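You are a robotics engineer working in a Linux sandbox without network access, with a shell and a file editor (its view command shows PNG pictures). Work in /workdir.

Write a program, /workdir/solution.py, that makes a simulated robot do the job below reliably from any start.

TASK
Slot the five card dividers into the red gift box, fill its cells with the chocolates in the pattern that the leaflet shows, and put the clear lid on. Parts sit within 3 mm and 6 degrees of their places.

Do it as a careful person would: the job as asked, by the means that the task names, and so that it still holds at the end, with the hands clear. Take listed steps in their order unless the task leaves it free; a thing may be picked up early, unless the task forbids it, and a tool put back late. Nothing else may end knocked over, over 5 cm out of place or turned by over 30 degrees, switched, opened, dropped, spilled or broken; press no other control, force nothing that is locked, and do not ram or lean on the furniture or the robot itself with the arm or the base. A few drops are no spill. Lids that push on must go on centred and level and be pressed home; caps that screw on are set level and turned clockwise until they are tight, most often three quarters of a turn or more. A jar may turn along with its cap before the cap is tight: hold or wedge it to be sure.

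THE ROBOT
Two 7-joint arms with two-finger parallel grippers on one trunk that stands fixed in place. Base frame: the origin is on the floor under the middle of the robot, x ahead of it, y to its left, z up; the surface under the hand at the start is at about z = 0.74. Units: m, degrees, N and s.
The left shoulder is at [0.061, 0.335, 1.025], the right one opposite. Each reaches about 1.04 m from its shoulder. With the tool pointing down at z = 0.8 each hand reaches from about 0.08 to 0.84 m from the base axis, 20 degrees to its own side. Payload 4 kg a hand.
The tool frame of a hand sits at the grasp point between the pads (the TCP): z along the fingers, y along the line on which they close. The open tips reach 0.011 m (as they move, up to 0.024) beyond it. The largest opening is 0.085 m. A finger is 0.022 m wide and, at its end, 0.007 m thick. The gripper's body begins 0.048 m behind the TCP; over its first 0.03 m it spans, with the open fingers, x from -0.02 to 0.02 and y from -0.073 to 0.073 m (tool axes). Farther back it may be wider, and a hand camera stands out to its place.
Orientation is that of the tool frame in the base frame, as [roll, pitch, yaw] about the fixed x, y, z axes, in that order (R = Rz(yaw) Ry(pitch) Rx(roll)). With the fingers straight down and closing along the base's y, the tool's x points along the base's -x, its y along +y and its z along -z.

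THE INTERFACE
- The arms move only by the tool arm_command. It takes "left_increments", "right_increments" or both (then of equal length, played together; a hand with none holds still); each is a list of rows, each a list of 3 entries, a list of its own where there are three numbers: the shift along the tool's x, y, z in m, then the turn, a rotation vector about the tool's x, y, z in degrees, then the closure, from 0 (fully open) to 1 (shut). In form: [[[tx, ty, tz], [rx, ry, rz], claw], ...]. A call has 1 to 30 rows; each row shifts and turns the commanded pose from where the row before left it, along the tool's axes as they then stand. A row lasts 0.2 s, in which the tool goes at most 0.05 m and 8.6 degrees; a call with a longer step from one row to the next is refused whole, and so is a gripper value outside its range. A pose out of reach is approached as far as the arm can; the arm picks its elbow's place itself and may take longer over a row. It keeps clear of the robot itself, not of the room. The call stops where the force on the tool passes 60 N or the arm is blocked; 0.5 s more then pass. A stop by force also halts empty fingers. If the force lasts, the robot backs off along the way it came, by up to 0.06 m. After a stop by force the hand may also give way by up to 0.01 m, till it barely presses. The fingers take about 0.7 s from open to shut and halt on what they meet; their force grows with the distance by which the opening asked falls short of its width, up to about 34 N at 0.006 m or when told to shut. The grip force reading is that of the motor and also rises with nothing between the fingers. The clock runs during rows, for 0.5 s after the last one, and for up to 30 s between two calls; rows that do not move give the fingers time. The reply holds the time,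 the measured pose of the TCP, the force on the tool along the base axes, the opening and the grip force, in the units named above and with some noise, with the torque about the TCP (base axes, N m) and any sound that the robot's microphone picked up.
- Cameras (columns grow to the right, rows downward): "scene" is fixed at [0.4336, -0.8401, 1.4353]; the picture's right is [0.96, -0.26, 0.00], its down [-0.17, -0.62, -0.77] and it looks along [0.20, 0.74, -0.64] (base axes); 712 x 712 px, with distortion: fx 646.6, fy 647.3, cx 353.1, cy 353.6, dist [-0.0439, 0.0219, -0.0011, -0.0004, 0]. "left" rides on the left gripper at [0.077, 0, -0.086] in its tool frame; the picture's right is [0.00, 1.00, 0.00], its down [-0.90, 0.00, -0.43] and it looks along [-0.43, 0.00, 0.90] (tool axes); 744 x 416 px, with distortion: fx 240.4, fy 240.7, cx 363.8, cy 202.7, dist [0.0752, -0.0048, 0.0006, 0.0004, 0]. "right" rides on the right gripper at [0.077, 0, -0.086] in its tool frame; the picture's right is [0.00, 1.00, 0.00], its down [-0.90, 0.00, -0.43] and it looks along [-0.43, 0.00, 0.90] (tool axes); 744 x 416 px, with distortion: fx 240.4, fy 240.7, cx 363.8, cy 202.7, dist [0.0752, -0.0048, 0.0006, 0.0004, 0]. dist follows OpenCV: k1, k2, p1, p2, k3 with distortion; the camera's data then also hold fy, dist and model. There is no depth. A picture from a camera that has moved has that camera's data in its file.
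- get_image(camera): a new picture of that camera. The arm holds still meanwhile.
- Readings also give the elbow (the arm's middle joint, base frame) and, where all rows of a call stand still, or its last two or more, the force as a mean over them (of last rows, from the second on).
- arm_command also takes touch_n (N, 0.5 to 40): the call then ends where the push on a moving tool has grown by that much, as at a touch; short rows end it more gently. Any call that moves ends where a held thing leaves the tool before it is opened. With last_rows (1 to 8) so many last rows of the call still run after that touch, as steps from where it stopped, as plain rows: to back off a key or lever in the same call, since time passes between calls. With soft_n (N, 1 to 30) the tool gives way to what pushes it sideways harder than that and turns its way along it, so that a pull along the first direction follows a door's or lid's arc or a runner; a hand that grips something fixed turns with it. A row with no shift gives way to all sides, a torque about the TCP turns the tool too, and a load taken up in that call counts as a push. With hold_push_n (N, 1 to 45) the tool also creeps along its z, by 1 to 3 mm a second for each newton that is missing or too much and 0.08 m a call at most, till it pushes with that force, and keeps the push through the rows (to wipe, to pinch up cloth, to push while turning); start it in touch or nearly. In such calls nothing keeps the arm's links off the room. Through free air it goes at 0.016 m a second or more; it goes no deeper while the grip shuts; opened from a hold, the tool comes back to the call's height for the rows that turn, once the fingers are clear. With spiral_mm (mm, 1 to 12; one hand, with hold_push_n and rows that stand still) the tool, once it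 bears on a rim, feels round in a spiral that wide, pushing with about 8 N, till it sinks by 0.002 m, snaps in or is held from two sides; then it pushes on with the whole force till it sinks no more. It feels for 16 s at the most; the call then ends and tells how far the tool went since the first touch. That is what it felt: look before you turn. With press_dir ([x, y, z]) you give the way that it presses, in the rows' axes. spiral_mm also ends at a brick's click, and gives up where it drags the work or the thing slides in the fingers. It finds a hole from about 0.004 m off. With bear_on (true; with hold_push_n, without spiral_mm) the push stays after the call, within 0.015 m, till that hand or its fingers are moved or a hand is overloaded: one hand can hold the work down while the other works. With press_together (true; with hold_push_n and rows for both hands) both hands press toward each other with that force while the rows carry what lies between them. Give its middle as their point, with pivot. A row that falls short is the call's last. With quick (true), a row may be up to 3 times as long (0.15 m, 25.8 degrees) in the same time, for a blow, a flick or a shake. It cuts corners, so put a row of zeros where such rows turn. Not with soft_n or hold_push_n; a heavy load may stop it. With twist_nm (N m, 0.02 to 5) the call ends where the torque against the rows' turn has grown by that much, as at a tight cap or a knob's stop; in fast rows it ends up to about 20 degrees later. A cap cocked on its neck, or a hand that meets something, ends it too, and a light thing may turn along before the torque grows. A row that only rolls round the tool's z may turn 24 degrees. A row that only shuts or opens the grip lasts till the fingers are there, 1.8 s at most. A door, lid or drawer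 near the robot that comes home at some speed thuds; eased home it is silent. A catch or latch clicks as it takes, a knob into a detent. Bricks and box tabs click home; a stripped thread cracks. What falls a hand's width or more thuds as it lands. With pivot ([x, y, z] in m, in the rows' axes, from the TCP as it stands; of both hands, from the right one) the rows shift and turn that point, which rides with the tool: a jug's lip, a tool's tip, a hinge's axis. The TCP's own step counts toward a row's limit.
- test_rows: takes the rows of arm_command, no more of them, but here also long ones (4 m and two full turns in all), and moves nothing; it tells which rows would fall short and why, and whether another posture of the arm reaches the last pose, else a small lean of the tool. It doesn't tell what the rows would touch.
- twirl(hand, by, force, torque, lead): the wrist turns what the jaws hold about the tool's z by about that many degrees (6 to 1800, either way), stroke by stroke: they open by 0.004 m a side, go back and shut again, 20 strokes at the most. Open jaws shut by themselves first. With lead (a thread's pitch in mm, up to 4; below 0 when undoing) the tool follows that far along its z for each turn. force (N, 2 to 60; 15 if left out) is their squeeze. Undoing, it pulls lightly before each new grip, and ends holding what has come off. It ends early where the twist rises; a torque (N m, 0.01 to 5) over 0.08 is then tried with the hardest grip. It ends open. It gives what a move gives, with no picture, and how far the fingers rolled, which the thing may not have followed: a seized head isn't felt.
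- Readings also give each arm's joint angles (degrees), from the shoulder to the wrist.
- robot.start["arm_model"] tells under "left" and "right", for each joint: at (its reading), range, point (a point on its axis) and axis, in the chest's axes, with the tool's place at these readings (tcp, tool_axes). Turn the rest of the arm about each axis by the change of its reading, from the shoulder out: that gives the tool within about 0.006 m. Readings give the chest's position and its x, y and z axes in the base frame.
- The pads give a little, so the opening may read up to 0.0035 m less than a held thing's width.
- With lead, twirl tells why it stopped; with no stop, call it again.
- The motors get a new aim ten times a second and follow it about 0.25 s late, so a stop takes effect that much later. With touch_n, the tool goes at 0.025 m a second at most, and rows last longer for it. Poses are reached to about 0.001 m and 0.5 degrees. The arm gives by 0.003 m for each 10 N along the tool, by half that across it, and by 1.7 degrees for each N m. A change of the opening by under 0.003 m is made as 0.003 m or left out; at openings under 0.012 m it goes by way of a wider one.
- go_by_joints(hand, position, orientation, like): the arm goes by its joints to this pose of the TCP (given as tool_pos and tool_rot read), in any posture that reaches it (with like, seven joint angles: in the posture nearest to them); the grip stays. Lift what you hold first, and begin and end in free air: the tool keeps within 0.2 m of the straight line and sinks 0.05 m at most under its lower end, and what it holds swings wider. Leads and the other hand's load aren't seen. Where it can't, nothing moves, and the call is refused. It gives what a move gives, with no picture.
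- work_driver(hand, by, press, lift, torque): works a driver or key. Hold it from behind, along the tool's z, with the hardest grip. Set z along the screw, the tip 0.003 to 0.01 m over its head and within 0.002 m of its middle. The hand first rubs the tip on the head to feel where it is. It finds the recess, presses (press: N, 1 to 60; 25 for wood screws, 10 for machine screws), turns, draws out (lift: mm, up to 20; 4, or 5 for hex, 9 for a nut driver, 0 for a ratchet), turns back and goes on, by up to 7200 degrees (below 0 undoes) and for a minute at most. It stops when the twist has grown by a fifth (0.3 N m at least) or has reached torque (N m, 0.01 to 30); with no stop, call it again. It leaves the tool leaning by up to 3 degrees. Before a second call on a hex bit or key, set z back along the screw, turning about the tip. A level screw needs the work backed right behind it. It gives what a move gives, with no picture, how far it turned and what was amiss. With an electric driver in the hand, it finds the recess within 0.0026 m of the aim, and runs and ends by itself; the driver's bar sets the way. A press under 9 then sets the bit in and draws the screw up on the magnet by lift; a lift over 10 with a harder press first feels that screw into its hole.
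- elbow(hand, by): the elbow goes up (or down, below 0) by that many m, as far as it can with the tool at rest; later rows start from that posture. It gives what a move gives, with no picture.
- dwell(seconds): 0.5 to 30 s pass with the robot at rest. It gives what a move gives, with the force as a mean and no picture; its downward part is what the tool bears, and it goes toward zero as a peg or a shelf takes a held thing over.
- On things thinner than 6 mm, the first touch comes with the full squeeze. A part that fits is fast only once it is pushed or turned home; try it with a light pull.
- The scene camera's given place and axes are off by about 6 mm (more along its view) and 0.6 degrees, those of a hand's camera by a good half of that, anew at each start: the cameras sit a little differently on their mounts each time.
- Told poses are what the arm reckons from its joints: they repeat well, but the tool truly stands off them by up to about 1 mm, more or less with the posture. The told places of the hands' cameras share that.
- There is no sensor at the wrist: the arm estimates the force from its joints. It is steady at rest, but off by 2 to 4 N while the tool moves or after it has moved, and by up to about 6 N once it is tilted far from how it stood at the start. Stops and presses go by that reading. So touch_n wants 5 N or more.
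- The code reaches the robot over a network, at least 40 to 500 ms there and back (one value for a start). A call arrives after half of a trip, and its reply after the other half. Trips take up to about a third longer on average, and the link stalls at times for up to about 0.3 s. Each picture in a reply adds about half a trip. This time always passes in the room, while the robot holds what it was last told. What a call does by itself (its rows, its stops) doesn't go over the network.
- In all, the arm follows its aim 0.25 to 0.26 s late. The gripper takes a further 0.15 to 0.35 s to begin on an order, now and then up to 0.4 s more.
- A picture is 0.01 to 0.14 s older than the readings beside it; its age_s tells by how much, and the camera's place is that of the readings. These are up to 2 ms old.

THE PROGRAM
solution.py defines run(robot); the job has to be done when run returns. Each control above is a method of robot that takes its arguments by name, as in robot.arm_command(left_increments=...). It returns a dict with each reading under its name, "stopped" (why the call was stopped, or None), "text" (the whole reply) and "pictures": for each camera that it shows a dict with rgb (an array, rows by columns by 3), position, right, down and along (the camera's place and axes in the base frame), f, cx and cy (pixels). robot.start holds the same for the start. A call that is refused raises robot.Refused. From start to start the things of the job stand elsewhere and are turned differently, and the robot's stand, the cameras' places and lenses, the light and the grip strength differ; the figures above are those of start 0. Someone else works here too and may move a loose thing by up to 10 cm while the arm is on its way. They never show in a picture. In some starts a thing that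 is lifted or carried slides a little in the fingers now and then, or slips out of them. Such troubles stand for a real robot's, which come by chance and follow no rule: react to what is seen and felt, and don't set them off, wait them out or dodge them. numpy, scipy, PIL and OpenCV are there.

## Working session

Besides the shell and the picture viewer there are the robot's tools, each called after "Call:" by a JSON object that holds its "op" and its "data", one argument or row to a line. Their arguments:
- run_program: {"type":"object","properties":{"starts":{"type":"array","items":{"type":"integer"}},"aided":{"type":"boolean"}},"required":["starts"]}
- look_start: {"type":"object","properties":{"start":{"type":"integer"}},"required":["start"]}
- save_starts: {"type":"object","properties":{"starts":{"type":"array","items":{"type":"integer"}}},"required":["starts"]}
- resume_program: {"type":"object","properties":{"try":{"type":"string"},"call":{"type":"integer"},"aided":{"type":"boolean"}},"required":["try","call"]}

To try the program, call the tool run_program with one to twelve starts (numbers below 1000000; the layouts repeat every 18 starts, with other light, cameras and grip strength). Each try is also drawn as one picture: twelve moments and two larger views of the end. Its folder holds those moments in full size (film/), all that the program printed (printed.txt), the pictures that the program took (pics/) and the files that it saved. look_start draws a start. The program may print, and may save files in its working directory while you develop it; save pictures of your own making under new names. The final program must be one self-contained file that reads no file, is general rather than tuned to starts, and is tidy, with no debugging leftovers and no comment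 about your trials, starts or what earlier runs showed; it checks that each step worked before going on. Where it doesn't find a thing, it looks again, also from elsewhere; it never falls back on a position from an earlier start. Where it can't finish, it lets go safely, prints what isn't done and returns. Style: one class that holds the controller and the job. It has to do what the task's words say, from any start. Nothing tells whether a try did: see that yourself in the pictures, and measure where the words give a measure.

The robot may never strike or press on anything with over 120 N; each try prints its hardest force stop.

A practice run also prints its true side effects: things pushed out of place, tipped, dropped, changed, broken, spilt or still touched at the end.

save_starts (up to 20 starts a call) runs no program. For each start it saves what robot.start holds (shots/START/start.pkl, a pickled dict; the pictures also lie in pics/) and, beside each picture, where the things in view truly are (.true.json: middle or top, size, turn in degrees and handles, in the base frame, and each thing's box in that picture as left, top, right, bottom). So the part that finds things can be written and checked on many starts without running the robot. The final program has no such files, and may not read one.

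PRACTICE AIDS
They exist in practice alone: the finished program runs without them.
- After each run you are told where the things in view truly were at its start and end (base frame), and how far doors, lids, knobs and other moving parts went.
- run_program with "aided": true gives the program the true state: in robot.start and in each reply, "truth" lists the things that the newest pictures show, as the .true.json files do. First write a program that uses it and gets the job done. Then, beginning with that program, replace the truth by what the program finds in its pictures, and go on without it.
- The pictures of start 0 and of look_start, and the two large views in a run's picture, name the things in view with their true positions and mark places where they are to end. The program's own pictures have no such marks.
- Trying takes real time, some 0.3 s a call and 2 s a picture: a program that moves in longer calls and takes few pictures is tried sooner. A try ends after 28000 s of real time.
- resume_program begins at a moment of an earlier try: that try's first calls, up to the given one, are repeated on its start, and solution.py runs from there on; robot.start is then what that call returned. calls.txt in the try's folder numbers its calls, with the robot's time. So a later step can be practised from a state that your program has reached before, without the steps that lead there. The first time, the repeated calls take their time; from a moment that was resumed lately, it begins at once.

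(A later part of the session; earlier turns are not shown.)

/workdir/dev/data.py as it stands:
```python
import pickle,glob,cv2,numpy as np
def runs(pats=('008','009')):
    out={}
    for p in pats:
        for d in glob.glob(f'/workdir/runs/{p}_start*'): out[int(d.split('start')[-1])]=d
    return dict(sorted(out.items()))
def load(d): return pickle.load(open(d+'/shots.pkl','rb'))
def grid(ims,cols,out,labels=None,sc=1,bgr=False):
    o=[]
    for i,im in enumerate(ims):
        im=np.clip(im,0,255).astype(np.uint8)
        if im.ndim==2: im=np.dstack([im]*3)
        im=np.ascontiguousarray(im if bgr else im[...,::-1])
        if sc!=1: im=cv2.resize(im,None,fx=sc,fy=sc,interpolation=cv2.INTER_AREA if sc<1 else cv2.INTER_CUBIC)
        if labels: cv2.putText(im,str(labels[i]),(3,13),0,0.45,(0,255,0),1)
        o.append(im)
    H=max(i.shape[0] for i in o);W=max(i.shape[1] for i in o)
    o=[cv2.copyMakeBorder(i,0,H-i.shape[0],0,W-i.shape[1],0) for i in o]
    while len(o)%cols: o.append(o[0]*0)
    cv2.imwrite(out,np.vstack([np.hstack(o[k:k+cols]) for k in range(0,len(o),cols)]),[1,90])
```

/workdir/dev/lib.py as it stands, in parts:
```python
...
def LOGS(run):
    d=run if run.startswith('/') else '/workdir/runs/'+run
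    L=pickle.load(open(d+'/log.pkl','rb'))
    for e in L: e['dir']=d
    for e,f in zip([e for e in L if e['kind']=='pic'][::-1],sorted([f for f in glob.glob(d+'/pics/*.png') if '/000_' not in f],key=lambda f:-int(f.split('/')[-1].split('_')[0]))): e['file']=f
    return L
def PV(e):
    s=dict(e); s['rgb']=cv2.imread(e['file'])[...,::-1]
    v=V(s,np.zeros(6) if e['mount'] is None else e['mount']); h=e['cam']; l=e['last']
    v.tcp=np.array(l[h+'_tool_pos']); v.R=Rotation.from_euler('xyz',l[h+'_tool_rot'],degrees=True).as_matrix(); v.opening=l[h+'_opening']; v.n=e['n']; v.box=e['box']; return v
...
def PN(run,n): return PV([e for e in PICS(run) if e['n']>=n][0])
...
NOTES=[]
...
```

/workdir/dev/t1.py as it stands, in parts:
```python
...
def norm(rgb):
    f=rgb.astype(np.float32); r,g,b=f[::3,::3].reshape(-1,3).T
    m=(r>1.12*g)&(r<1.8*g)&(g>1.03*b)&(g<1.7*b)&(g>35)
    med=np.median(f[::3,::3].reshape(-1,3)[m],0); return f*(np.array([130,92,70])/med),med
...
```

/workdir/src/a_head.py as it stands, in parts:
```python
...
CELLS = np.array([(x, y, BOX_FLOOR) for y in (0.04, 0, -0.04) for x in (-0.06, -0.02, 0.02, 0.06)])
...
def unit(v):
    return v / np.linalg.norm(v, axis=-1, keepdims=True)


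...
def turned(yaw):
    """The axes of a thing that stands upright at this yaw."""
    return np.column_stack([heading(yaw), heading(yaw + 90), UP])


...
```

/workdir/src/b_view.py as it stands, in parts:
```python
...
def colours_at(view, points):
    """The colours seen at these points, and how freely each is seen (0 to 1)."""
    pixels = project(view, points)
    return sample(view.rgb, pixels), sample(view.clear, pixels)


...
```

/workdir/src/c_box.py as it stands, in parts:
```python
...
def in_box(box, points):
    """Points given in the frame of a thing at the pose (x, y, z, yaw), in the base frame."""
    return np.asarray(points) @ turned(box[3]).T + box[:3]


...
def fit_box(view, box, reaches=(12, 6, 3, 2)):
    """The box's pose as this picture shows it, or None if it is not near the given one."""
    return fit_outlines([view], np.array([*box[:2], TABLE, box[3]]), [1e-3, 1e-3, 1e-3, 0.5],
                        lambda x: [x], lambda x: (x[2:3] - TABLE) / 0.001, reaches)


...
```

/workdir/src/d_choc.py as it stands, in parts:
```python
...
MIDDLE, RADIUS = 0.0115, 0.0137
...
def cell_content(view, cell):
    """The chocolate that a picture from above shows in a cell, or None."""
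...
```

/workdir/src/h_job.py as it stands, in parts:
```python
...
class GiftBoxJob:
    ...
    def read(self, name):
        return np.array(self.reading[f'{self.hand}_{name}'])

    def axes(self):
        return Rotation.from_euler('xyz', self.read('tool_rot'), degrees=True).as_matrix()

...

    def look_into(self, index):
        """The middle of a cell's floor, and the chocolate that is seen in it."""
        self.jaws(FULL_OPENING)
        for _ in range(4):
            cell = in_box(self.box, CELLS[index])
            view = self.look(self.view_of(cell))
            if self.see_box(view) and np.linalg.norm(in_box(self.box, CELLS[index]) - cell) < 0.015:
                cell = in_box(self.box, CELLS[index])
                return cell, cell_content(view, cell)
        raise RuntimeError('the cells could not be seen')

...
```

```bash
cd /workdir && cat > dev/rep.py <<'E'
"""Short report of what was out of the ordinary in runs."""
import sys,pickle,numpy as np,glob
for run in sorted(sum([glob.glob('/workdir/runs/'+r+'*') for r in sys.argv[1:]],[])):
    L=[e for e in pickle.load(open(run+'/log.pkl','rb'))]; N=[e for e in L if e['kind']=='note']; print('==',run.split('/')[-1])
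    first=[];rel=False;final={};out=[]
    for e in N:
        a=e['args']; k=a[0]; odd=False
        if k in('STOPPED','TEXT','touch','stage'): odd=True
        if k=='FAILED': out.append('%d FAILED %s'%(e['n'],' | '.join(l.strip().split(' in ')[-1] for l in a[1].splitlines() if 'File' in l or 'Error' in l)))
        if k.startswith('END'): out.append(e['line'])
        if k=='seat': odd=abs(a[2])>1.5
        if k=='held': odd=a[2] is None or np.abs(a[2]).max()>2 or (a[3] and abs(a[4])>5)
        if k=='lying': odd=a[2] is None
        if k=='after': odd=a[2] is None or np.abs(a[2]).max()>1.5 or a[4]>3.5
        if k=='examine': odd=a[4][2]<0.99 and a[5]>0.15
        if k=='gripped': odd=not 23.5<a[1]<28.5
        if k=='grip': odd=len(a)<2 or a[1]>4.5
        if k=='release': rel=True
        if k=='cell':
            ok=a[3] and a[3][0]==a[2] and a[3][1]; odd=(a[3] is not None or rel) and not ok
            if ok: final[a[1]]=np.linalg.norm(a[4])
            if ok and rel: first.append('%s%.1f'%(a[2][0],np.linalg.norm(a[4])))
            rel=False
        if odd: out.append('%d %s'%(e['n'],e['line'][:130]))
    print('\n'.join(out)); print('drops',' '.join(first),'| pushes',sum(e['args'][0]=='pushed' for e in N),'| worst final %.1f'%max(final.values(),default=0),'| surveys',sum(e.get('tag')=='survey' for e in L)//3)
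E
python dev/rep.py 020
```

```text
== 020_start0
80 seat short divider 14.7 [0.6, -1.0, -3.2]
86 held short divider [0.18, 1.341, 0.0, 0.056] True 9.7
90 seat short divider 13.2 [-1.1, -1.1, 1.2]
93 held short divider [-0.401, -0.385, 0.0, -0.005] True 9.7
95 seat short divider 2.5 [-0.1, -1.8, -0.2]
116 seat short divider 16.8 [-0.4, -0.4, 0.7]
122 held short divider [0.201, -0.189, 0.0, -0.013] True 5.2
127 seat short divider 16.1 [1.2, -0.7, 0.7]
131 held short divider [-0.182, 0.448, 0.0, 0.127] True 5.8
315 examine gold [0.527, -0.074, 0.757] [526.7, -73.7, 753.8] [0.129, 0.992, 0.0] 0.98
324 stage [0.4, -0.1, 0.8, -200.0, -60.0] 0.0 1.0
328 touch -0.705
593 examine pink [0.613, -0.029, 0.757] [608.8, -7.8, 759.2] [-0.275, -0.443, 0.853] 0.524
597 examine pink [0.653, -0.027, 0.757] [654.2, -3.6, 759.2] [-0.181, -0.527, 0.83] 0.611
601 examine pink [0.502, -0.027, 0.757] [517.5, -6.6, 744.0] [-0.066, 0.964, 0.259] 0.668
605 examine pink [0.575, -0.031, 0.757] [568.8, -10.4, 750.0] [0.121, -0.849, -0.515] 0.534
613 examine pink [0.54, -0.03, 0.757] [519.5, -7.0, 747.2] [-0.066, 0.964, 0.259] 0.652
617 examine pink [0.489, 0.066, 0.757] [515.2, 54.6, 740.0] [-0.68, 0.102, -0.726] 0.715
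621 examine pink [0.489, 0.014, 0.757] [513.0, -8.1, 744.0] [-0.967, -0.115, 0.226] 0.337
630 TEXT right hand out of reach, approached as far as the arm can: row 13 (row 13: joint 6, 7 at its end (1 is at the shoulder); shor
632 TEXT right hand out of reach, approached as far as the arm can: row 1 (row 1: joint 6, 7 at its end (1 is at the shoulder); short 
634 TEXT right hand out of reach, approached as far as the arm can: row 1 (row 1: joint 6, 7 at its end (1 is at the shoulder); short 
636 TEXT right hand out of reach, approached as far as the arm can: row 1 (row 1: joint 6, 7 at its end (1 is at the shoulder); short 
638 TEXT right hand out of reach, approached as far as the arm can: row 1 (row 1: joint 6, 7 at its end (1 is at the shoulder); short 
641 TEXT right hand out of reach, approached as far as the arm can: row 1 (row 1: joint 6, 7 at its end (1 is at the shoulder); short 
642 TEXT right hand out of reach, approached as far as the arm can: row 1 (row 1: joint 6, 7 at its end (1 is at the shoulder); short 
645 gripped 22.1 [79.9, 0.0, 19.6]
649 TEXT right hand out of reach, approached as far as the arm can: row 1 (row 1: joint 6, 7 at its end (1 is at the shoulder); short 
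651 TEXT right hand out of reach, approached as far as the arm can: row 1 (row 1: joint 6, 7 at its end (1 is at the shoulder); short 
654 TEXT right hand out of reach, approached as far as the arm can: row 1 (row 1: joint 6, 7 at its end (1 is at the shoulder); short 
655 TEXT right hand out of reach, approached as far as the arm can: row 1 (row 1: joint 6, 7 at its end (1 is at the shoulder); short 
656 TEXT right hand out of reach, approached as far as the arm can: row 12 (row 12: joint 6, 7 at its end (1 is at the shoulder); shor
657 gripped 22.1 [65.3, 0.0, 30.1]
661 TEXT right hand out of reach, approached as far as the arm can: row 1 (row 1: joint 6, 7 at its end (1 is at the shoulder); short 
663 TEXT right hand out of reach, approached as far as the arm can: row 1 (row 1: joint 6, 7 at its end (1 is at the shoulder); short 
666 TEXT right hand out of reach, approached as far as the arm can: row 1 (row 1: joint 6, 7 at its end (1 is at the shoulder); short 
667 TEXT right hand out of reach, approached as far as the arm can: row 1 (row 1: joint 6, 7 at its end (1 is at the shoulder); short 
668 TEXT right hand out of reach, approached as far as the arm can: row 12 (row 12: joint 6, 7 at its end (1 is at the shoulder); shor
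669 gripped 21.8 [58.0, 0.0, 29.9]
673 TEXT right hand out of reach, approached as far as the arm can: row 1 (row 1: joint 6, 7 at its end (1 is at the shoulder); short 
675 TEXT right hand out of reach, approached as far as the arm can: row 1 (row 1: joint 6, 7 at its end (1 is at the shoulder); short 
678 TEXT right hand out of reach, approached as far as the arm can: row 1 (row 1: joint 6, 7 at its end (1 is at the shoulder); short 
679 TEXT right hand out of reach, approached as far as the arm can: row 1 (row 1: joint 6, 7 at its end (1 is at the shoulder); short 
680 TEXT right hand out of reach, approached as far as the arm can: row 12 (row 12: joint 6, 7 at its end (1 is at the shoulder); shor
680 gripped 43.9 [56.9, 0.0, 34.8]
683 TEXT right hand out of reach, approached as far as the arm can: row 1 (row 1: joint 6, 7 at its end (1 is at the shoulder); short 
685 TEXT right hand out of reach, approached as far as the arm can: row 1 (row 1: joint 6, 7 at its end (1 is at the shoulder); short 
688 TEXT right hand out of reach, approached as far as the arm can: row 1 (row 1: joint 6, 7 at its end (1 is at the shoulder); short 
689 TEXT right hand out of reach, approached as far as the arm can: row 1 (row 1: joint 6, 7 at its end (1 is at the shoulder); short 
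690 TEXT right hand out of reach, approached as far as the arm can: row 11 (row 11: joint 6, 7 at its end (1 is at the shoulder); shor
691 gripped 22.4 [56.7, 0.0, 29.2]
695 TEXT right hand out of reach, approached as far as the arm can: row 1 (row 1: joint 6, 7 at its end (1 is at the shoulder); short 
697 TEXT right hand out of reach, approached as far as the arm can: row 1 (row 1: joint 6, 7 at its end (1 is at the shoulder); short 
698 examine pink [0.595, -0.258, 0.772] [590.1, -255.2, 776.7] [-0.386, 0.142, 0.912] 1.0
700 TEXT right hand out of reach, approached as far as the arm can: row 1 (row 1: joint 6, 7 at its end (1 is at the shoulder); short 
701 TEXT right hand out of reach, approached as far as the arm can: row 1 (row 1: joint 6, 7 at its end (1 is at the shoulder); short 
702 TEXT right hand out of reach, approached as far as the arm can: row 12 (row 12: joint 6, 7 at its end (1 is at the shoulder); shor
703 gripped 22.4 [54.8, 0.0, 24.6]
707 TEXT right hand out of reach, approached as far as the arm can: row 1 (row 1: joint 6, 7 at its end (1 is at the shoulder); short 
709 TEXT right hand out of reach, approached as far as the arm can: row 1 (row 1: joint 6, 7 at its end (1 is at the shoulder); short 
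710 examine pink [0.59, -0.255, 0.777] [583.6, -252.7, 784.2] [-0.341, -0.932, -0.125] 0.893
711 TEXT right hand out of reach, approached as far as the arm can: row 1 (row 1: joint 6, 7 at its end (1 is at the shoulder); short 
713 TEXT right hand out of reach, approached as far as the arm can: row 1 (row 1: joint 6, 7 at its end (1 is at the shoulder); short 
715 TEXT right hand out of reach, approached as far as the arm can: row 5 (row 5: joint 6, 7 at its end (1 is at the shoulder); short 
718 examine pink [0.491, -0.018, 0.757] [514.8, -7.3, 734.2] [-0.945, -0.24, -0.221] 0.32
719 TEXT right hand out of reach, approached as far as the arm can: row 3 (row 3: joint 7 at its end (1 is at the shoulder); short by 
723 TEXT right hand out of reach, approached as far as the arm can: row 2 (row 2: joint 7 at its end (1 is at the shoulder); short by 
725 TEXT right hand out of reach, approached as far as the arm can: row 1 (row 1: joint 7 at its end (1 is at the shoulder); short by 
727 TEXT right hand out of reach, approached as far as the arm can: row 1 (row 1: joint 7 at its end (1 is at the shoulder); short by 
729 TEXT right hand out of reach, approached as far as the arm can: row 3 (row 3: joint 7 at its end (1 is at the shoulder); short by 
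731 TEXT right hand out of reach, approached as far as the arm can: row 1 (row 1: joint 7 at its end (1 is at the shoulder); short by 
733 TEXT right hand out of reach, approached as far as the arm can: row 4 (row 4: joint 6, 7 at its end (1 is at the shoulder); short 
735 TEXT right hand out of reach, approached as far as the arm can: row 5 (row 5: joint 7 at its end (1 is at the shoulder); short by 
738 examine pink [0.489, 0.066, 0.757] [515.2, 48.3, 748.5] [-0.662, -0.159, -0.733] 0.484
739 TEXT right hand out of reach, approached as far as the arm can: row 3 (row 3: joint 7 at its end (1 is at the shoulder); short by 
741 TEXT right hand out of reach, approached as far as the arm can: row 1 (row 1: joint 7 at its end (1 is at the shoulder); short by 
743 TEXT right hand out of reach, approached as far as the arm can: row 1 (row 1: joint 7 at its end (1 is at the shoulder); short by 
747 TEXT right hand out of reach, approached as far as the arm can: row 3 (row 3: joint 6, 7 at its end (1 is at the shoulder); short 
749 TEXT right hand out of reach, approached as far as the arm can: row 1 (row 1: joint 6, 7 at its end (1 is at the shoulder); short 
751 TEXT right hand out of reach, approached as far as the arm can: row 1 (row 1: joint 6, 7 at its end (1 is at the shoulder); short 
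753 TEXT right hand out of reach, approached as far as the arm can: row 1 (row 1: joint 6, 7 at its end (1 is at the shoulder); short 
755 TEXT right hand out of reach, approached as far as the arm can: row 1 (row 1: joint 6, 7 at its end (1 is at the shoulder); short 
757 TEXT right hand out of reach, approached as far as the arm can: row 1 (row 1: joint 6, 7 at its end (1 is at the shoulder); short 
760 examine pink [0.491, -0.018, 0.757] [511.6, -4.1, 745.8] [-0.941, -0.153, -0.302] 0.408
761 TEXT right hand out of reach, approached as far as the arm can: row 1 (row 1: joint 6, 7 at its end (1 is at the shoulder); short 
763 TEXT right hand out of reach, approached as far as the arm can: row 1 (row 1: joint 6, 7 at its end (1 is at the shoulder); short 
764 examine pink [0.492, 0.092, 0.757] [504.0, 87.1, 753.0] [0.966, 0.0, 0.259] 0.349
765 TEXT right hand out of reach, approached as far as the arm can: row 1 (row 1: joint 6, 7 at its end (1 is at the shoulder); short 
767 TEXT right hand out of reach, approached as far as the arm can: row 1 (row 1: joint 6, 7 at its end (1 is at the shoulder); short 
769 TEXT right hand out of reach, approached as far as the arm can: row 1 (row 1: joint 6, 7 at its end (1 is at the shoulder); short 
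771 TEXT right hand out of reach, approached as far as the arm can: row 1 (row 1: joint 6, 7 at its end (1 is at the shoulder); short 
773 TEXT right hand out of reach, approached as far as the arm can: row 1 (row 1: joint 7 at its end (1 is at the shoulder); short by 
775 TEXT right hand out of reach, approached as far as the arm can: row 1 (row 1: joint 6, 7 at its end (1 is at the shoulder); short 
777 TEXT right hand out of reach, approached as far as the arm can: row 1 (row 1: joint 6, 7 at its end (1 is at the shoulder); short 
779 TEXT right hand out of reach, approached as far as the arm can: row 3 (row 3: joint 7 at its end (1 is at the shoulder); short by 
780 examine pink [0.489, 0.066, 0.757] [515.2, 55.3, 770.5] [-0.941, 0.153, 0.302] 0.351
781 TEXT right hand out of reach, approached as far as the arm can: row 1 (row 1: joint 7 at its end (1 is at the shoulder); short by 
783 TEXT right hand out of reach, approached as far as the arm can: row 1 (row 1: joint 7 at its end (1 is at the shoulder); short by 
785 TEXT right hand out of reach, approached as far as the arm can: row 1 (row 1: joint 7 at its end (1 is at the shoulder); short by 
799 examine pink [0.506, -0.001, 0.757] [516.5, -4.6, 741.5] [-0.337, 0.644, 0.687] 0.938
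799 grip 18.9 [0.5, 0.0, 0.8, 117.6, -60.0] -13.4
803 touch 33.9
804 gripped 44.5 [-30.6, -0.0, 36.5]
810 examine pink [0.516, -0.005, 0.742] [516.5, -6.6, 740.0] [-0.066, 0.964, 0.259] 0.72
813 TEXT left hand out of reach, approached as far as the arm can: row 1 (row 1: joint 7 at its end (1 is at the shoulder); short by 0
928 TEXT right hand out of reach, approached as far as the arm can: row 16 (row 16: joint 6, 7 at its end (1 is at the shoulder); shor
930 TEXT right hand out of reach, approached as far as the arm can: row 1 (row 1: joint 6, 7 at its end (1 is at the shoulder); short 
932 TEXT right hand out of reach, approached as far as the arm can: row 1 (row 1: joint 6, 7 at its end (1 is at the shoulder); short 
934 TEXT right hand out of reach, approached as far as the arm can: row 1 (row 1: joint 6, 7 at its end (1 is at the shoulder); short 
936 TEXT right hand out of reach, approached as far as the arm can: row 1 (row 1: joint 6, 7 at its end (1 is at the shoulder); short 
938 TEXT right hand out of reach, approached as far as the arm can: row 1 (row 1: joint 6, 7 at its end (1 is at the shoulder); short 
940 TEXT right hand out of reach, approached as far as the arm can: row 1 (row 1: joint 6, 7 at its end (1 is at the shoulder); short 
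941 examine white [0.533, -0.403, 0.757] [530.9, -391.1, 765.5] [-0.071, -0.495, 0.866] 0.499
943 TEXT right hand out of reach, approached as far as the arm can: row 1 (row 1: joint 6, 7 at its end (1 is at the shoulder); short 
944 TEXT right hand out of reach, approached as far as the arm can: row 1 (row 1: joint 6, 7 at its end (1 is at the shoulder); short 
946 TEXT right hand out of reach, approached as far as the arm can: row 1 (row 1: joint 6, 7 at its end (1 is at the shoulder); short 
946 gripped 44.5 [-255.5, 0.0, 30.1]
949 TEXT right hand out of reach, approached as far as the arm can: row 1 (row 1: joint 6, 7 at its end (1 is at the shoulder); short 
951 TEXT right hand out of reach, approached as far as the arm can: row 1 (row 1: joint 6, 7 at its end (1 is at the shoulder); short 
953 TEXT right hand out of reach, approached as far as the arm can: row 1 (row 1: joint 6, 7 at its end (1 is at the shoulder); short 
955 TEXT right hand out of reach, approached as far as the arm can: row 1 (row 1: joint 6, 7 at its end (1 is at the shoulder); short 
957 TEXT right hand out of reach, approached as far as the arm can: row 1 (row 1: joint 6, 7 at its end (1 is at the shoulder); short 
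959 TEXT right hand out of reach, approached as far as the arm can: row 1 (row 1: joint 6, 7 at its end (1 is at the shoulder); short 
961 TEXT right hand out of reach, approached as far as the arm can: row 1 (row 1: joint 6, 7 at its end (1 is at the shoulder); short 
964 TEXT left hand out of reach, approached as far as the arm can: row 13 (row 13: joint 6, 7 at its end (1 is at the shoulder); short
966 TEXT left hand out of reach, approached as far as the arm can: row 1 (row 1: joint 6, 7 at its end (1 is at the shoulder); short b
968 TEXT left hand out of reach, approached as far as the arm can: row 1 (row 1: joint 6, 7 at its end (1 is at the shoulder); short b
970 STOPPED stopped in row 10 (left hand): the arm was blocked; the commanded pose is now the measured one
970 FAILED run | work | fill_box | fill_cell | bring | find_chocolate | search | use | park | travel | move | raise RuntimeError('the arm met something on its way') | RuntimeError: the arm met something on its way
END t=1212 cpu=129
drops d0.8 d1.0 d0.8 d2.0 g2.1 g1.8 p1.5 p1.8 p1.6 p3.0 w0.1 | pushes 19 | worst final 1.8 | surveys 8
== 020_start1
122 seat short divider 15.1 [1.3, -0.5, 0.7]
284 cell 11 dark ('dark', np.False_) [-1.9, 0.4]
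293 stage [0.7, 0.2, 0.8, 140.0, 0.0] 10.0 1.0
295 touch 0.158
504 examine white [0.674, -0.347, 0.757] [675.6, -353.6, 754.3] [0.0, 0.82, -0.573] 0.245
504 grip 5.3 [0.7, -0.3, 0.8, -90.0, 30.0] -62.0
513 stage [0.5, -0.1, 0.8, -200.0, -62.0] 0.0 1.0
517 touch 4.5
549 cell 11 dark ('dark', np.False_) [0.703, -0.072]
555 gripped 22.0 [-0.1, -0.0, 30.3]
END t=838 cpu=75
drops d1.7 d1.1 d1.1 d1.1 g2.0 g1.0 p0.5 p1.0 p1.5 p0.7 w0.6 w1.4 | pushes 2 | worst final 2.0 | surveys 3
== 020_start13
249 cell 3 gold ('gold', np.False_) [-1.9, 2.5]
253 touch 3.9
255 gripped 22.4 [-0.2, 0.0, 34.6]
260 cell 3 gold ('gold', np.False_) [-2.0, 2.0]
264 touch 2.1
266 STOPPED stopped in row 1 (right hand): the held thing left the tool; the commanded pose is now the measured one
266 gripped 22.4 [1.0, -0.0, 37.0]
283 cell 3 gold ('gold', np.False_) [-1.0, -4.0]
288 gripped 33.1 [0.2, -0.0, 24.8]
289 STOPPED stopped in row 1 (right hand): the held thing left the tool; the commanded pose is now the measured one
END t=899 cpu=59
drops d0.0 d1.5 d1.3 d0.0 g5.8 p0.6 p0.0 p0.6 p0.6 w0.3 w1.1 | pushes 5 | worst final 1.8 | surveys 2
== 020_start2
83 seat short divider 16.6 [1.3, -0.3, 0.4]
88 held short divider [0.2, 2.0, 0.0, 0.0] True 5.1
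90 seat short divider 14.4 [1.7, -0.1, -0.5]
94 held short divider [0.494, -0.375, 0.0, -0.147] True 6.9
97 seat short divider 2.1 [0.2, -1.2, 0.5]
114 held short divider None None None
291 gripped 22.4 [-0.3, -0.0, 21.0]
399 examine pink [0.657, -0.067, 0.757] [658.6, -65.1, 754.5] [0.0, 1.0, 0.0] 1.2
408 stage [0.5, -0.1, 0.8, -180.0, -62.0] 3.0 1.0
412 touch 2.1
590 stage [0.5, -0.1, 0.8, 100.0, -35.0] 0.0 1.0
593 touch 1.3
END t=1029 cpu=78
drops d1.0 d0.4 d3.1 d0.8 g0.8 g1.4 p0.8 p0.0 p1.1 p0.4 w6.1 w1.2 | pushes 5 | worst final 1.6 | surveys 3
```

```bash
cd /workdir && python - <<'E'
s=open('dev/rep.py').read()
s=s.replace("        if odd: out.append(","        if k=='TEXT' and sum('TEXT' in o for o in out)>2: odd=False\n        if odd: out.append(")
s=s.replace("print('\\n'.join(out))","print('\\n'.join(out if len(out)<26 else out[:22]+['...']+out[-3:]))")
open('dev/rep.py','w').write(s)
import pickle,numpy as np
L=pickle.load(open('runs/020_start0/log.pkl','rb'))
for e in L:
    if 560<e['n']<634:
        if e['kind']=='note' and e['args'][0] not in('content','rim'): print(e['n'],e['line'][:110])
        if e['kind']=='arm' and e['n']>612: r=e['reading']; print('   ',e['n'],np.round(r['right_tool_pos'],3),r['right_tool_rot'],np.round(r['right_joint angles']))
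print([ (e['n'],e['line'][:70]) for e in L if e['kind']=='note' and e['args'][0]=='examine' and e['args'][1]=='pink' and e['n']<590])
print([(e['n'],np.round(e['box'],3).tolist()) for e in L if e['kind']=='pic' and e['tag']=='look_into'][::6])
E
```

```text
563 cell 4 pink ('pink', np.True_) [-1.5, -0.1]
565 cell 7 pink None None
569 examine pink [0.598, -0.396, 0.757] [601.5, -398.2, 752.7] [0.0, 0.0, 1.0] 1.4
569 grip 0.012 [0.6, -0.4, 0.8, -250.0, 0.0] None
574 gripped 26.9 [0.5, -0.0, 19.4]
581 release 7 [-0.18, 1.024, -0.025, -0.016, 0.3] 0.0
587 cell 7 pink ('pink', np.True_) [-1.455, 0.619]
589 cell 10 pink None None
593 examine pink [0.613, -0.029, 0.757] [608.8, -7.8, 759.2] [-0.275, -0.443, 0.853] 0.524
597 examine pink [0.653, -0.027, 0.757] [654.2, -3.6, 759.2] [-0.181, -0.527, 0.83] 0.611
601 examine pink [0.502, -0.027, 0.757] [517.5, -6.6, 744.0] [-0.066, 0.964, 0.259] 0.668
605 examine pink [0.575, -0.031, 0.757] [568.8, -10.4, 750.0] [0.121, -0.849, -0.515] 0.534
609 examine pink [0.492, 0.092, 0.757] [500.2, 110.1, 736.0] [-0.992, 0.0, 0.129] -0.105
613 examine pink [0.54, -0.03, 0.757] [519.5, -7.0, 747.2] [-0.066, 0.964, 0.259] 0.652
    614 [0.46  0.031 0.841] [-179.6, -0.2, -40.2] [  17.   52.  -47.   83. -140.  -63.   68.]
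    616 [0.517 0.101 0.838] [179.4, 0.4, -40.1] [  26.   62.  -46.   57. -139.  -75.   75.]
617 examine pink [0.489, 0.066, 0.757] [515.2, 54.6, 740.0] [-0.68, 0.102, -0.726] 0.715
    618 [ 0.46  -0.021  0.839] [-179.4, 0.0, -40.1] [  10.   49.  -48.   91. -140.  -59.   70.]
    620 [0.518 0.049 0.84 ] [179.5, 0.0, -40.1] [  19.   58.  -46.   68. -140.  -70.   75.]
621 examine pink [0.489, 0.014, 0.757] [513.0, -8.1, 744.0] [-0.967, -0.115, 0.226] 0.337
    622 [ 0.282 -0.521  1.017] [-179.6, -0.1, -20.0] [-107.   38. -106.  110. -144.  -83.  152.]
    623 [ 0.282 -0.521  1.017] [-179.6, -0.1, -20.0] [-107.   38. -106.  110. -144.  -83.  152.]
    624 [ 0.282 -0.521  1.017] [-179.5, -0.1, -20.0] [-107.   38. -106.  110. -144.  -83.  152.]
    626 [ 0.282 -0.521  1.017] [-179.5, -0.1, -19.9] [-107.   38. -106.  110. -144.  -83.  152.]
    627 [ 0.282 -0.521  1.017] [-179.6, -0.1, -20.0] [-107.   38. -106.  110. -144.  -83.  152.]
628 examine pink [0.846, 0.19, 0.757] [826.5, 171.0, 773.8] [-0.636, 0.771, 0.0] -0.099
    629 [ 0.282 -0.521  1.017] [-179.5, -0.1, -19.9] [-107.   38. -106.  110. -144.  -83.  152.]
    630 [ 0.354 -0.327  1.017] [179.9, 0.3, 81.8] [ -42.   69. -132.  111. -128. -117.  175.]
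630 TEXT right hand out of reach, approached as far as the arm can: row 13 (row 13: joint 6, 7 at its end (1 is at
    632 [ 0.355 -0.325  1.017] [180.0, 0.3, 82.3] [ -41.   69. -132.  111. -128. -117.  175.]
632 TEXT right hand out of reach, approached as far as the arm can: row 1 (row 1: joint 6, 7 at its end (1 is at t
[(507, 'examine pink [0.736, -0.318, 0.757] [739.0, -319.8, 755.0] [0.0, 0.0, '), (530, 'examine pink [0.52, -0.315, 0.757] [532.9, -323.6, 751.2] [-0.818, 0.5'), (534, 'examine pink [0.656, -0.368, 0.757] [659.1, -368.5, 755.2] [0.0, 0.0, '), (569, 'examine pink [0.598, -0.396, 0.757] [601.5, -398.2, 752.7] [0.0, 0.0, ')]
[(175, [0.578, 0.037, 0.74, -0.528]), (247, [0.579, 0.037, 0.74, -0.3]), (352, [0.577, 0.037, 0.74, -0.479]), (428, [0.583, 0.049, 0.739, 2.76]), (501, [0.588, 0.057, 0.74, 4.721]), (565, [0.587, 0.057, 0.74, 4.723]), (875, [0.585, 0.074, 0.74, 5.346])]
```

View /workdir/runs/020_start0/film.png

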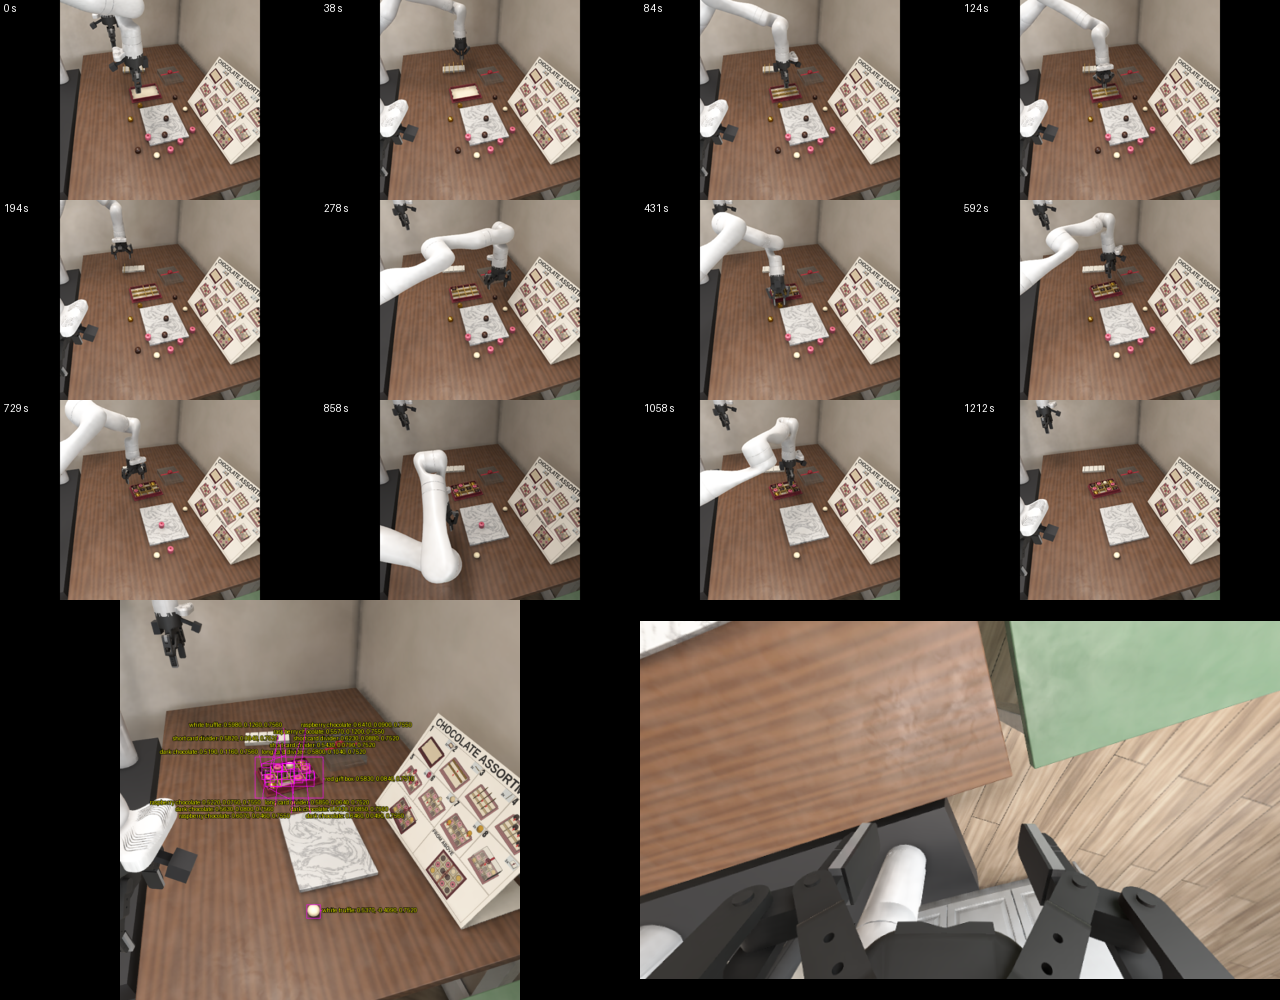

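```bash
cd /workdir && python - <<'E'
import pickle,numpy as np
from scipy.spatial.transform import Rotation as R
def tr(run,a,b,h='right'):
    L=pickle.load(open('runs/%s/log.pkl'%run,'rb')); print(run); last=None
    for e in L:
        if a<=e['n']<=b and e['kind']=='arm':
            r=e['reading']; j=np.round(r[h+'_joint angles']); M=R.from_euler('xyz',r[h+'_tool_rot'],degrees=True).as_matrix()
            if last is None or abs(j-last).max()>8: print('   ',e['n'],np.round(r[h+'_tool_pos'],3),'yaw %.0f tilt %.0f'%(np.degrees(np.arctan2(M[1,1],M[0,1]))-90,np.degrees(np.arctan2(-M[2,0],-M[2,2]))),j); last=j
tr('020_start0',312,345); tr('020_start1',502,525); tr('020_start2',397,420)
L=pickle.load(open('runs/020_start0/log.pkl','rb'))
for e in L:
    if 350<e['n']<505:
        if e['kind']=='note' and e['args'][0] in('cell','centre','pushed'): print(e['n'],e['line'][:90])
        if e['kind']=='pic' and e['tag']=='look_into': print('      box',(e['box']*[1e3,1e3,1e3,1]).round(1),end=' ')
E
```

```text
020_start0
    312 [ 0.502 -0.109  0.84 ] yaw -217 tilt 0 [ 32.  38.   9.  94.  -8.  49. -56.]
    314 [ 0.554 -0.04   0.839] yaw -217 tilt -0 [ 36.  46.  10.  76.  -8.  59. -62.]
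    317 [ 0.528 -0.063  0.84 ] yaw -97 tilt 30 [37. 59. -9. 56. 26. 90. 34.]
    322 [ 0.373 -0.06   0.841] yaw -200 tilt -60 [  92.   49.   17.  123. -111.  -50.   15.]
    326 [ 0.447 -0.086  0.84 ] yaw -200 tilt -60 [ 84.  50.  22. 124. -98. -44.  12.]
    327 [ 0.447 -0.085  0.787] yaw -200 tilt -60 [ 84.  59.  22. 122. -94. -42.   3.]
    331 [ 0.446 -0.086  0.84 ] yaw -200 tilt -60 [ 84.  50.  22. 124. -98. -44.  12.]
    333 [ 0.448 -0.133  0.841] yaw -200 tilt -0 [   4.   37.  -35.  105. -151.  -47.  107.]
    335 [ 0.479 -0.05   0.839] yaw -200 tilt 0 [  14.   44.  -34.   90. -152.  -54.  103.]
    339 [ 0.463 -0.092  0.802] yaw -200 tilt 0 [  10.   44.  -32.  100. -149.  -45.  102.]
    343 [0.639 0.076 0.84 ] yaw -226 tilt -0 [  30.   71.  -27.   25. -155.  -86.   93.]
020_start1
    503 [ 0.669 -0.303  0.839] yaw -174 tilt -0 [ -8.  54. -22.  64.  20.  66.  -9.]
    506 [ 0.675 -0.344  0.84 ] yaw -90 tilt 30 [  3.  60. -24.  60.  50.  80.  56.]
    511 [ 0.422 -0.082  0.84 ] yaw -200 tilt -62 [ 68.  50.  -6. 123. -95. -67.   7.]
    515 [ 0.496 -0.109  0.84 ] yaw -200 tilt -62 [ 60.  50.  -1. 123. -84. -62.   8.]
    516 [ 0.496 -0.11   0.784] yaw -200 tilt -62 [ 59.  59.  -1. 121. -80. -63.   1.]
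    520 [ 0.496 -0.11   0.84 ] yaw -200 tilt -62 [ 60.  50.  -1. 123. -84. -62.   8.]
    522 [ 0.498 -0.158  0.84 ] yaw -200 tilt -0 [  -8.   46.  -49.   98. -139.  -56.  104.]
    524 [ 0.527 -0.074  0.84 ] yaw -200 tilt 0 [   3.   52.  -48.   84. -139.  -63.  101.]
020_start2
    398 [ 0.626 -0.099  0.839] yaw -44 tilt 0 [  5.  58. -40.  64.  35.  70.  93.]
    401 [ 0.658 -0.058  0.839] yaw -90 tilt 20 [ 28.  72. -20.  25.  35.  97.  53.]
    406 [ 0.453 -0.03   0.841] yaw -180 tilt -62 [ 93.  54.  34. 131. -62. -37. -13.]
    407 [ 0.451 -0.036  0.803] yaw -180 tilt -62 [ 90.  60.  30. 131. -59. -41. -22.]
    410 [ 0.52  -0.066  0.841] yaw -180 tilt -62 [ 78.  54.  33. 131. -45. -42. -20.]
    411 [ 0.517 -0.067  0.786] yaw -180 tilt -62 [ 76.  63.  28. 129. -45. -47. -27.]
    415 [ 0.518 -0.068  0.839] yaw -180 tilt -62 [ 78.  54.  32. 131. -45. -42. -20.]
    417 [ 0.536 -0.114  0.84 ] yaw -180 tilt -0 [ 38.  42.  23.  88. -19.  54.  -9.]
    419 [ 0.536 -0.021  0.839] yaw -180 tilt 0 [ 45.  47.  22.  77. -19.  60. -19.]
      box [ 5.775e+02  3.730e+01  7.402e+02 -5.000e-01] 352 cell 3 gold ('gold', np.True_) [-0.7, -2.0]
360 centre [0.127, 0.225, 1.117, -0.044, -0.1] 0.0
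362 pushed [-0.001, -1.216, -0.8, -0.044, -0.1] [-0.7, -1.2, 1.8]
      box [ 5.776e+02  3.700e+01  7.394e+02 -5.000e-01] 366 cell 3 gold ('gold', np.True_) [-1.0, -2.3]
372 centre [-0.224, 0.307, 1.017, -0.138, -0.0] 0.0
374 pushed [-0.74, -0.528, -0.7, -0.138, -0.0] [2.5, 1.2, 2.9]
      box [ 5.778e+02  3.750e+01  7.392e+02 -3.000e-01] 378 cell 3 gold ('gold', np.True_) [-1.5, -3.2]
386 centre [0.908, -0.23, 0.417, -0.125, -0.1] 0.0
388 pushed [-1.44, -0.25, -0.483, 0.375, -0.0] [1.6, 1.1, 0.4]
      box [5.793e+02 4.040e+01 7.388e+02 3.000e-01] 392 cell 3 gold ('gold', np.True_) [-1.8, -4.2]
400 centre [0.228, 0.742, 0.217, -0.12, 0.3] 0.0
402 pushed [-1.074, -0.72, -1.183, -0.12, 0.3] [1.0, 0.0, 1.4]
      box [580.6  43.1 739.2   1.3] 406 cell 3 gold ('gold', np.True_) [-2.2, -4.7]
411 centre [0.68, 0.658, 1.107, -0.158, 0.1] -5.0
413 pushed [-0.79, -1.496, -1.4, -0.185, -0.3] [0.8, -0.7, 2.0]
      box [582.3  46.1 739.6   2.1] 417 cell 3 gold ('gold', np.True_) [-2.5, -4.9]
422 centre [0.821, -0.215, 1.107, -0.081, 0.2] -5.0
424 pushed [0.145, -0.194, 0.5, -0.081, -0.1] [0.0, -0.2, 3.9]
      box [582.8  49.  739.1   2.8] 428 cell 3 gold ('gold', np.True_) [-2.5, -4.9]
435 centre [0.644, 0.087, 1.107, -0.072, -0.1] -5.0
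437 pushed [-0.832, 0.007, -1.4, -0.081, -0.0] [0.6, 0.2, 2.4]
      box [584.   51.5 739.2   3.3] 441 cell 3 gold ('gold', np.True_) [-3.1, -4.5]
446 centre [0.635, -0.138, 0.907, 0.169, -0.0] -5.0
448 pushed [-0.268, -0.551, 0.8, 0.16, -0.0] [1.4, 0.9, 3.0]
      box [585.7  55.3 739.6   4.3] 452 cell 3 gold ('gold', np.True_) [-2.9, -4.8]
459 centre [-0.538, 0.468, 0.807, 0.047, -0.2] -5.0
461 pushed [0.344, 0.532, 0.6, -0.235, 0.3] [2.8, 1.5, 3.6]
      box [586.6  57.2 737.9   4.6] 465 cell 3 gold ('gold', np.True_) [-1.3, -1.1]
      box [587.4  57.7 739.6   4.6] 467 cell 8 gold None None
      box [587.8  57.  740.    4.8] 487 cell 8 gold ('gold', np.True_) [-1.6, -0.9]
495 centre [-0.3, -0.2, 2.1, 0.2, 0.2] 0.0
497 pushed [0.109, -0.103, -0.2, -0.29, -0.1] [1.3, 2.1, -0.9]
      box [588.2  57.1 740.1   4.7] 501 cell 8 gold ('gold', np.True_) [-1.306, -0.647]
      box [588.2  57.1 740.5   4.6] 503 cell 1 pink None None
```

```bash
cd /workdir/dev && cat >> lib.py <<'E'
def cells(items,cols=6,sc=1.3,half=0.04):
    """Top-down close-ups of (run, n, cell index) with the fitted content."""
    ims=[];lab=[]
    for run,n,i in items:
        v=PN(run,n); b=fit_box(v,v.box); b=v.box if b is None else b; k=int(half/0.0004)
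        g=np.dstack([*np.meshgrid(np.arange(-k,k)*0.0004,-np.arange(-k,k)*0.0004),np.full((2*k,2*k),MIDDLE)])+CELLS[i]
        im=np.ascontiguousarray(colours_at(v,in_box(b,g))[0]); c=cell_content(v,in_box(b,CELLS[i])); cv2.drawMarker(im,(k,k),(0,255,0),cv2.MARKER_CROSS,8)
        if c: o=(c.middle-in_box(b,CELLS[i]))@turned(b[3])/0.0004; cv2.circle(im,(int(k+o[0]),int(k-o[1])),34,(0,255,255) if c.upright else (255,0,0),1)
        ims.append(im); lab.append('%s %d %s'%(run[9:],v.n,[round(float(x),2) for x in NOTES[-1] if not isinstance(x,str)]))
    grid(ims,cols,'/workdir/v/a.jpg',lab,sc)
E
python - <<'E'
from lib import *
cells([('020_start0',n,3) for n in (352,366,378,392,428,465)]+[('020_start1',n,11) for n in (284,549)]+[('020_start13',n,3) for n in (249,260,283,292)])
E
```

```text
(no output)
```

View /workdir/v/a.jpg

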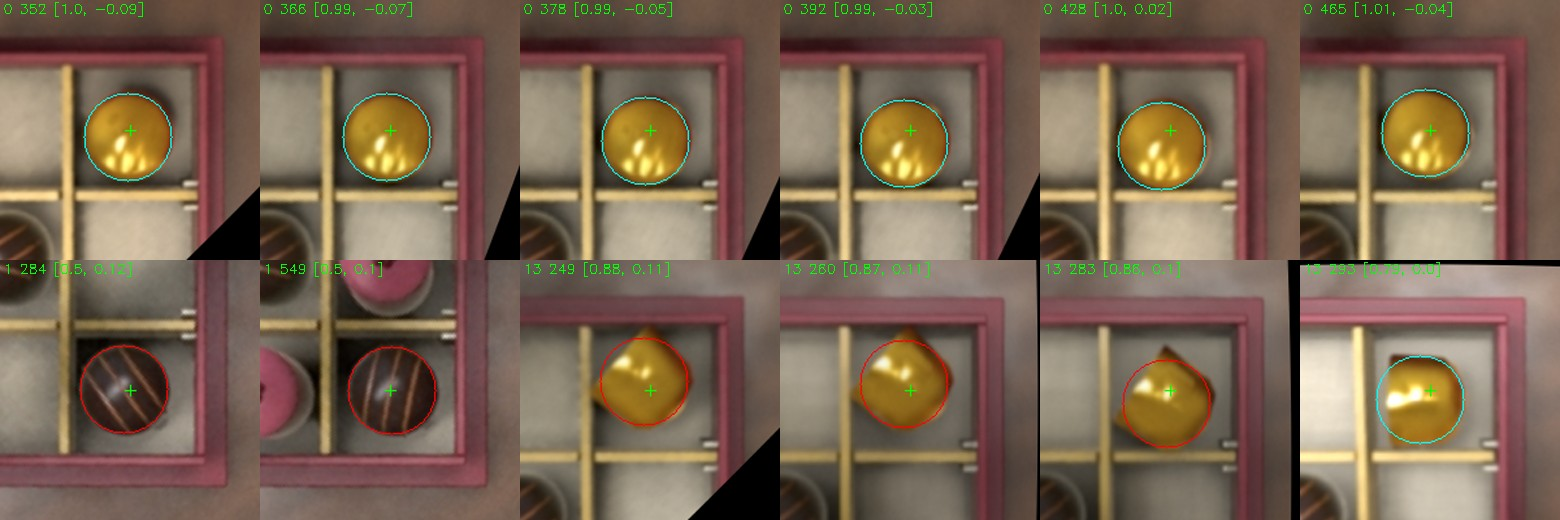

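```bash
cd /workdir/dev && grep -n -e 'gold' -e ' grip ' -e gripped -e release ../runs/020_start13/notes.txt | awk -F: '{print $2}' | awk '$1>225 && $1<345' | grep -v content | cut -c1-120; cat >> lib.py <<'E'
def exams(run):
    """(kind, note args, two views) of each examine call."""
    P=[];out=[]
    for e in LOGS(run):
        if e['kind']=='pic' and e['tag']=='examine': P.append(e)
        if e['kind']=='note' and e['args'][0]=='examine': out.append((e['args'][1],e['args'],P[-2:]))
    return out
def closeup(v,p,half=0.028):
    s=unit(p-v.eye); a=unit(np.cross(v.axes[:,1],s)); k=np.arange(-100,100)*half/100
    return np.ascontiguousarray(colours_at(v,p+np.dstack(np.meshgrid(k,k))@np.array([a,np.cross(s,a)]))[0])
E
python - <<'E'
from lib import *
ims=[];lab=[]
for run in ('020_start13','020_start0'):
  for kind,a,P in exams(run):
    if kind=='gold':
        for e in P: ims.append(closeup(PV(e),a[3]/1e3)); lab.append('%s %d %.2f'%(run[9:],e['n'],a[5]))
grid(ims,6,'/workdir/v/a.jpg',lab,1.3)
E
python - <<'E'
import pickle
d=pickle.load(open('/workdir/v/cset.pkl','rb')); print(type(d),len(d)); x=d[0]; print(type(x), x.keys() if hasattr(x,'keys') else [type(y) for y in x])
E
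cat t7.py
```

```text
229 cell 3 gold None None
233 examine gold [0.733, -0.328, 0.757] [732.0, -329.8, 757.0] [0.0, 0.0, 1.0] 1.0
233 grip 0.087 [0.7, -0.3, 0.8, -180.0, 0.0] None
238 gripped 25.1 [-0.9, -0.0, 20.5]
243 release 3 [0.04, 0.193, -0.225, 0.181, 0.1] 0.0
249 cell 3 gold ('gold', np.False_) [-1.9, 2.5]
255 gripped 22.4 [-0.2, 0.0, 34.6]
260 cell 3 gold ('gold', np.False_) [-2.0, 2.0]
266 gripped 22.4 [1.0, -0.0, 37.0]
271 cell 3 gold ('gold', np.True_) [-0.0, 2.4]
283 cell 3 gold ('gold', np.False_) [-1.0, -4.0]
288 gripped 33.1 [0.2, -0.0, 24.8]
293 cell 3 gold ('gold', np.True_) [-3.2, -3.0]
307 cell 3 gold ('gold', np.True_) [1.6, 2.2]
318 cell 3 gold ('gold', np.True_) [0.0, 0.0]
320 cell 8 gold None None
324 examine gold [0.664, -0.362, 0.757] [663.2, -362.9, 757.8] [0.0, 0.0, 1.0] 0.993
324 grip 1.9 [0.7, -0.4, 0.8, -90.0, 0.0] None
329 gripped 25.1 [0.2, -0.0, 21.5]
335 release 8 [-0.22, -0.238, -0.225, 0.209, -0.0] 0.0
341 cell 8 gold ('gold', np.True_) [4.1, 4.1]
<class 'list'> 99
<class 'dict'> dict_keys(['k', 'kind', 'c', 'tilt', 'views'])
from lib import *
import time
from multiprocessing import Pool
cv2.setNumThreads(1)
C=pickle.load(open('/workdir/v/cset.pkl','rb'))
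if len(sys.argv)>1: C=[e for e in C if e['kind'] in sys.argv[1:]]
def one(e):
    c=e['c']; t0=time.time(); f=fit_chocolate(e['views'],e['kind'],c+[0.005,-0.004,0.004])
    return (e['kind'],e['k'],e['tilt'],np.degrees(np.arccos(f.axis[2])),f.score,f.up,(f.middle-c)*1e3,(f.upm-c)*1e3,time.time()-t0,f,e['views'])
R=Pool(2).map(one,C)
for kind in BODY:
    U=[r for r in R if r[0]==kind and r[2]==0]
    if U: print(kind,len(U),'tilt',np.percentile([r[3] for r in U],[50,90,100]).round(),'score',np.percentile([r[4] for r in U],[0,10,50]).round(2),'gain',np.percentile([r[4]-r[5] for r in U],[50,90,100]).round(3),'err',np.mean([r[7] for r in U],0).round(1),np.std([r[7] for r in U],0).round(1),np.abs([r[7] for r in U]).max(0).round(1),'t %.1f'%U[0][8])
ims=[];lab=[]
for r in R:
    if r[2]>0 or r[3]>22 or r[4]<0.6:
        print(r[0],r[1],r[2],'->%.0f %.2f gain %.3f'%(r[3],r[4],r[4]-r[5]),r[6].round(1))
        for v in r[10]:
            f=r[9]; e,axes,dist=chocolate_patch(v,r[0],f.middle,0.0); st=chocolate_stencil(r[0],f.axis,axes,dist); e=e/np.maximum(TRUST[r[0]],.1)
            g=np.dstack(np.meshgrid(*[np.arange(-40,41)*PATCH_STEP]*2)); rgb=colours_at(v,f.middle+g@axes[:,:2].T)[0]
            o=(e[...,:1]*50+80)*np.ones(3); o[...,0]+=e[...,1]*160; o[st[...,1]>0]=o[st[...,1]>0]*0.6+[0,100,0]
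            ims.append(np.vstack([rgb,o])); lab.append('%d %d>%d'%(r[1],r[2],r[3]))
grid(ims[:48],12,'/workdir/v/a.jpg',lab,1.4)
```

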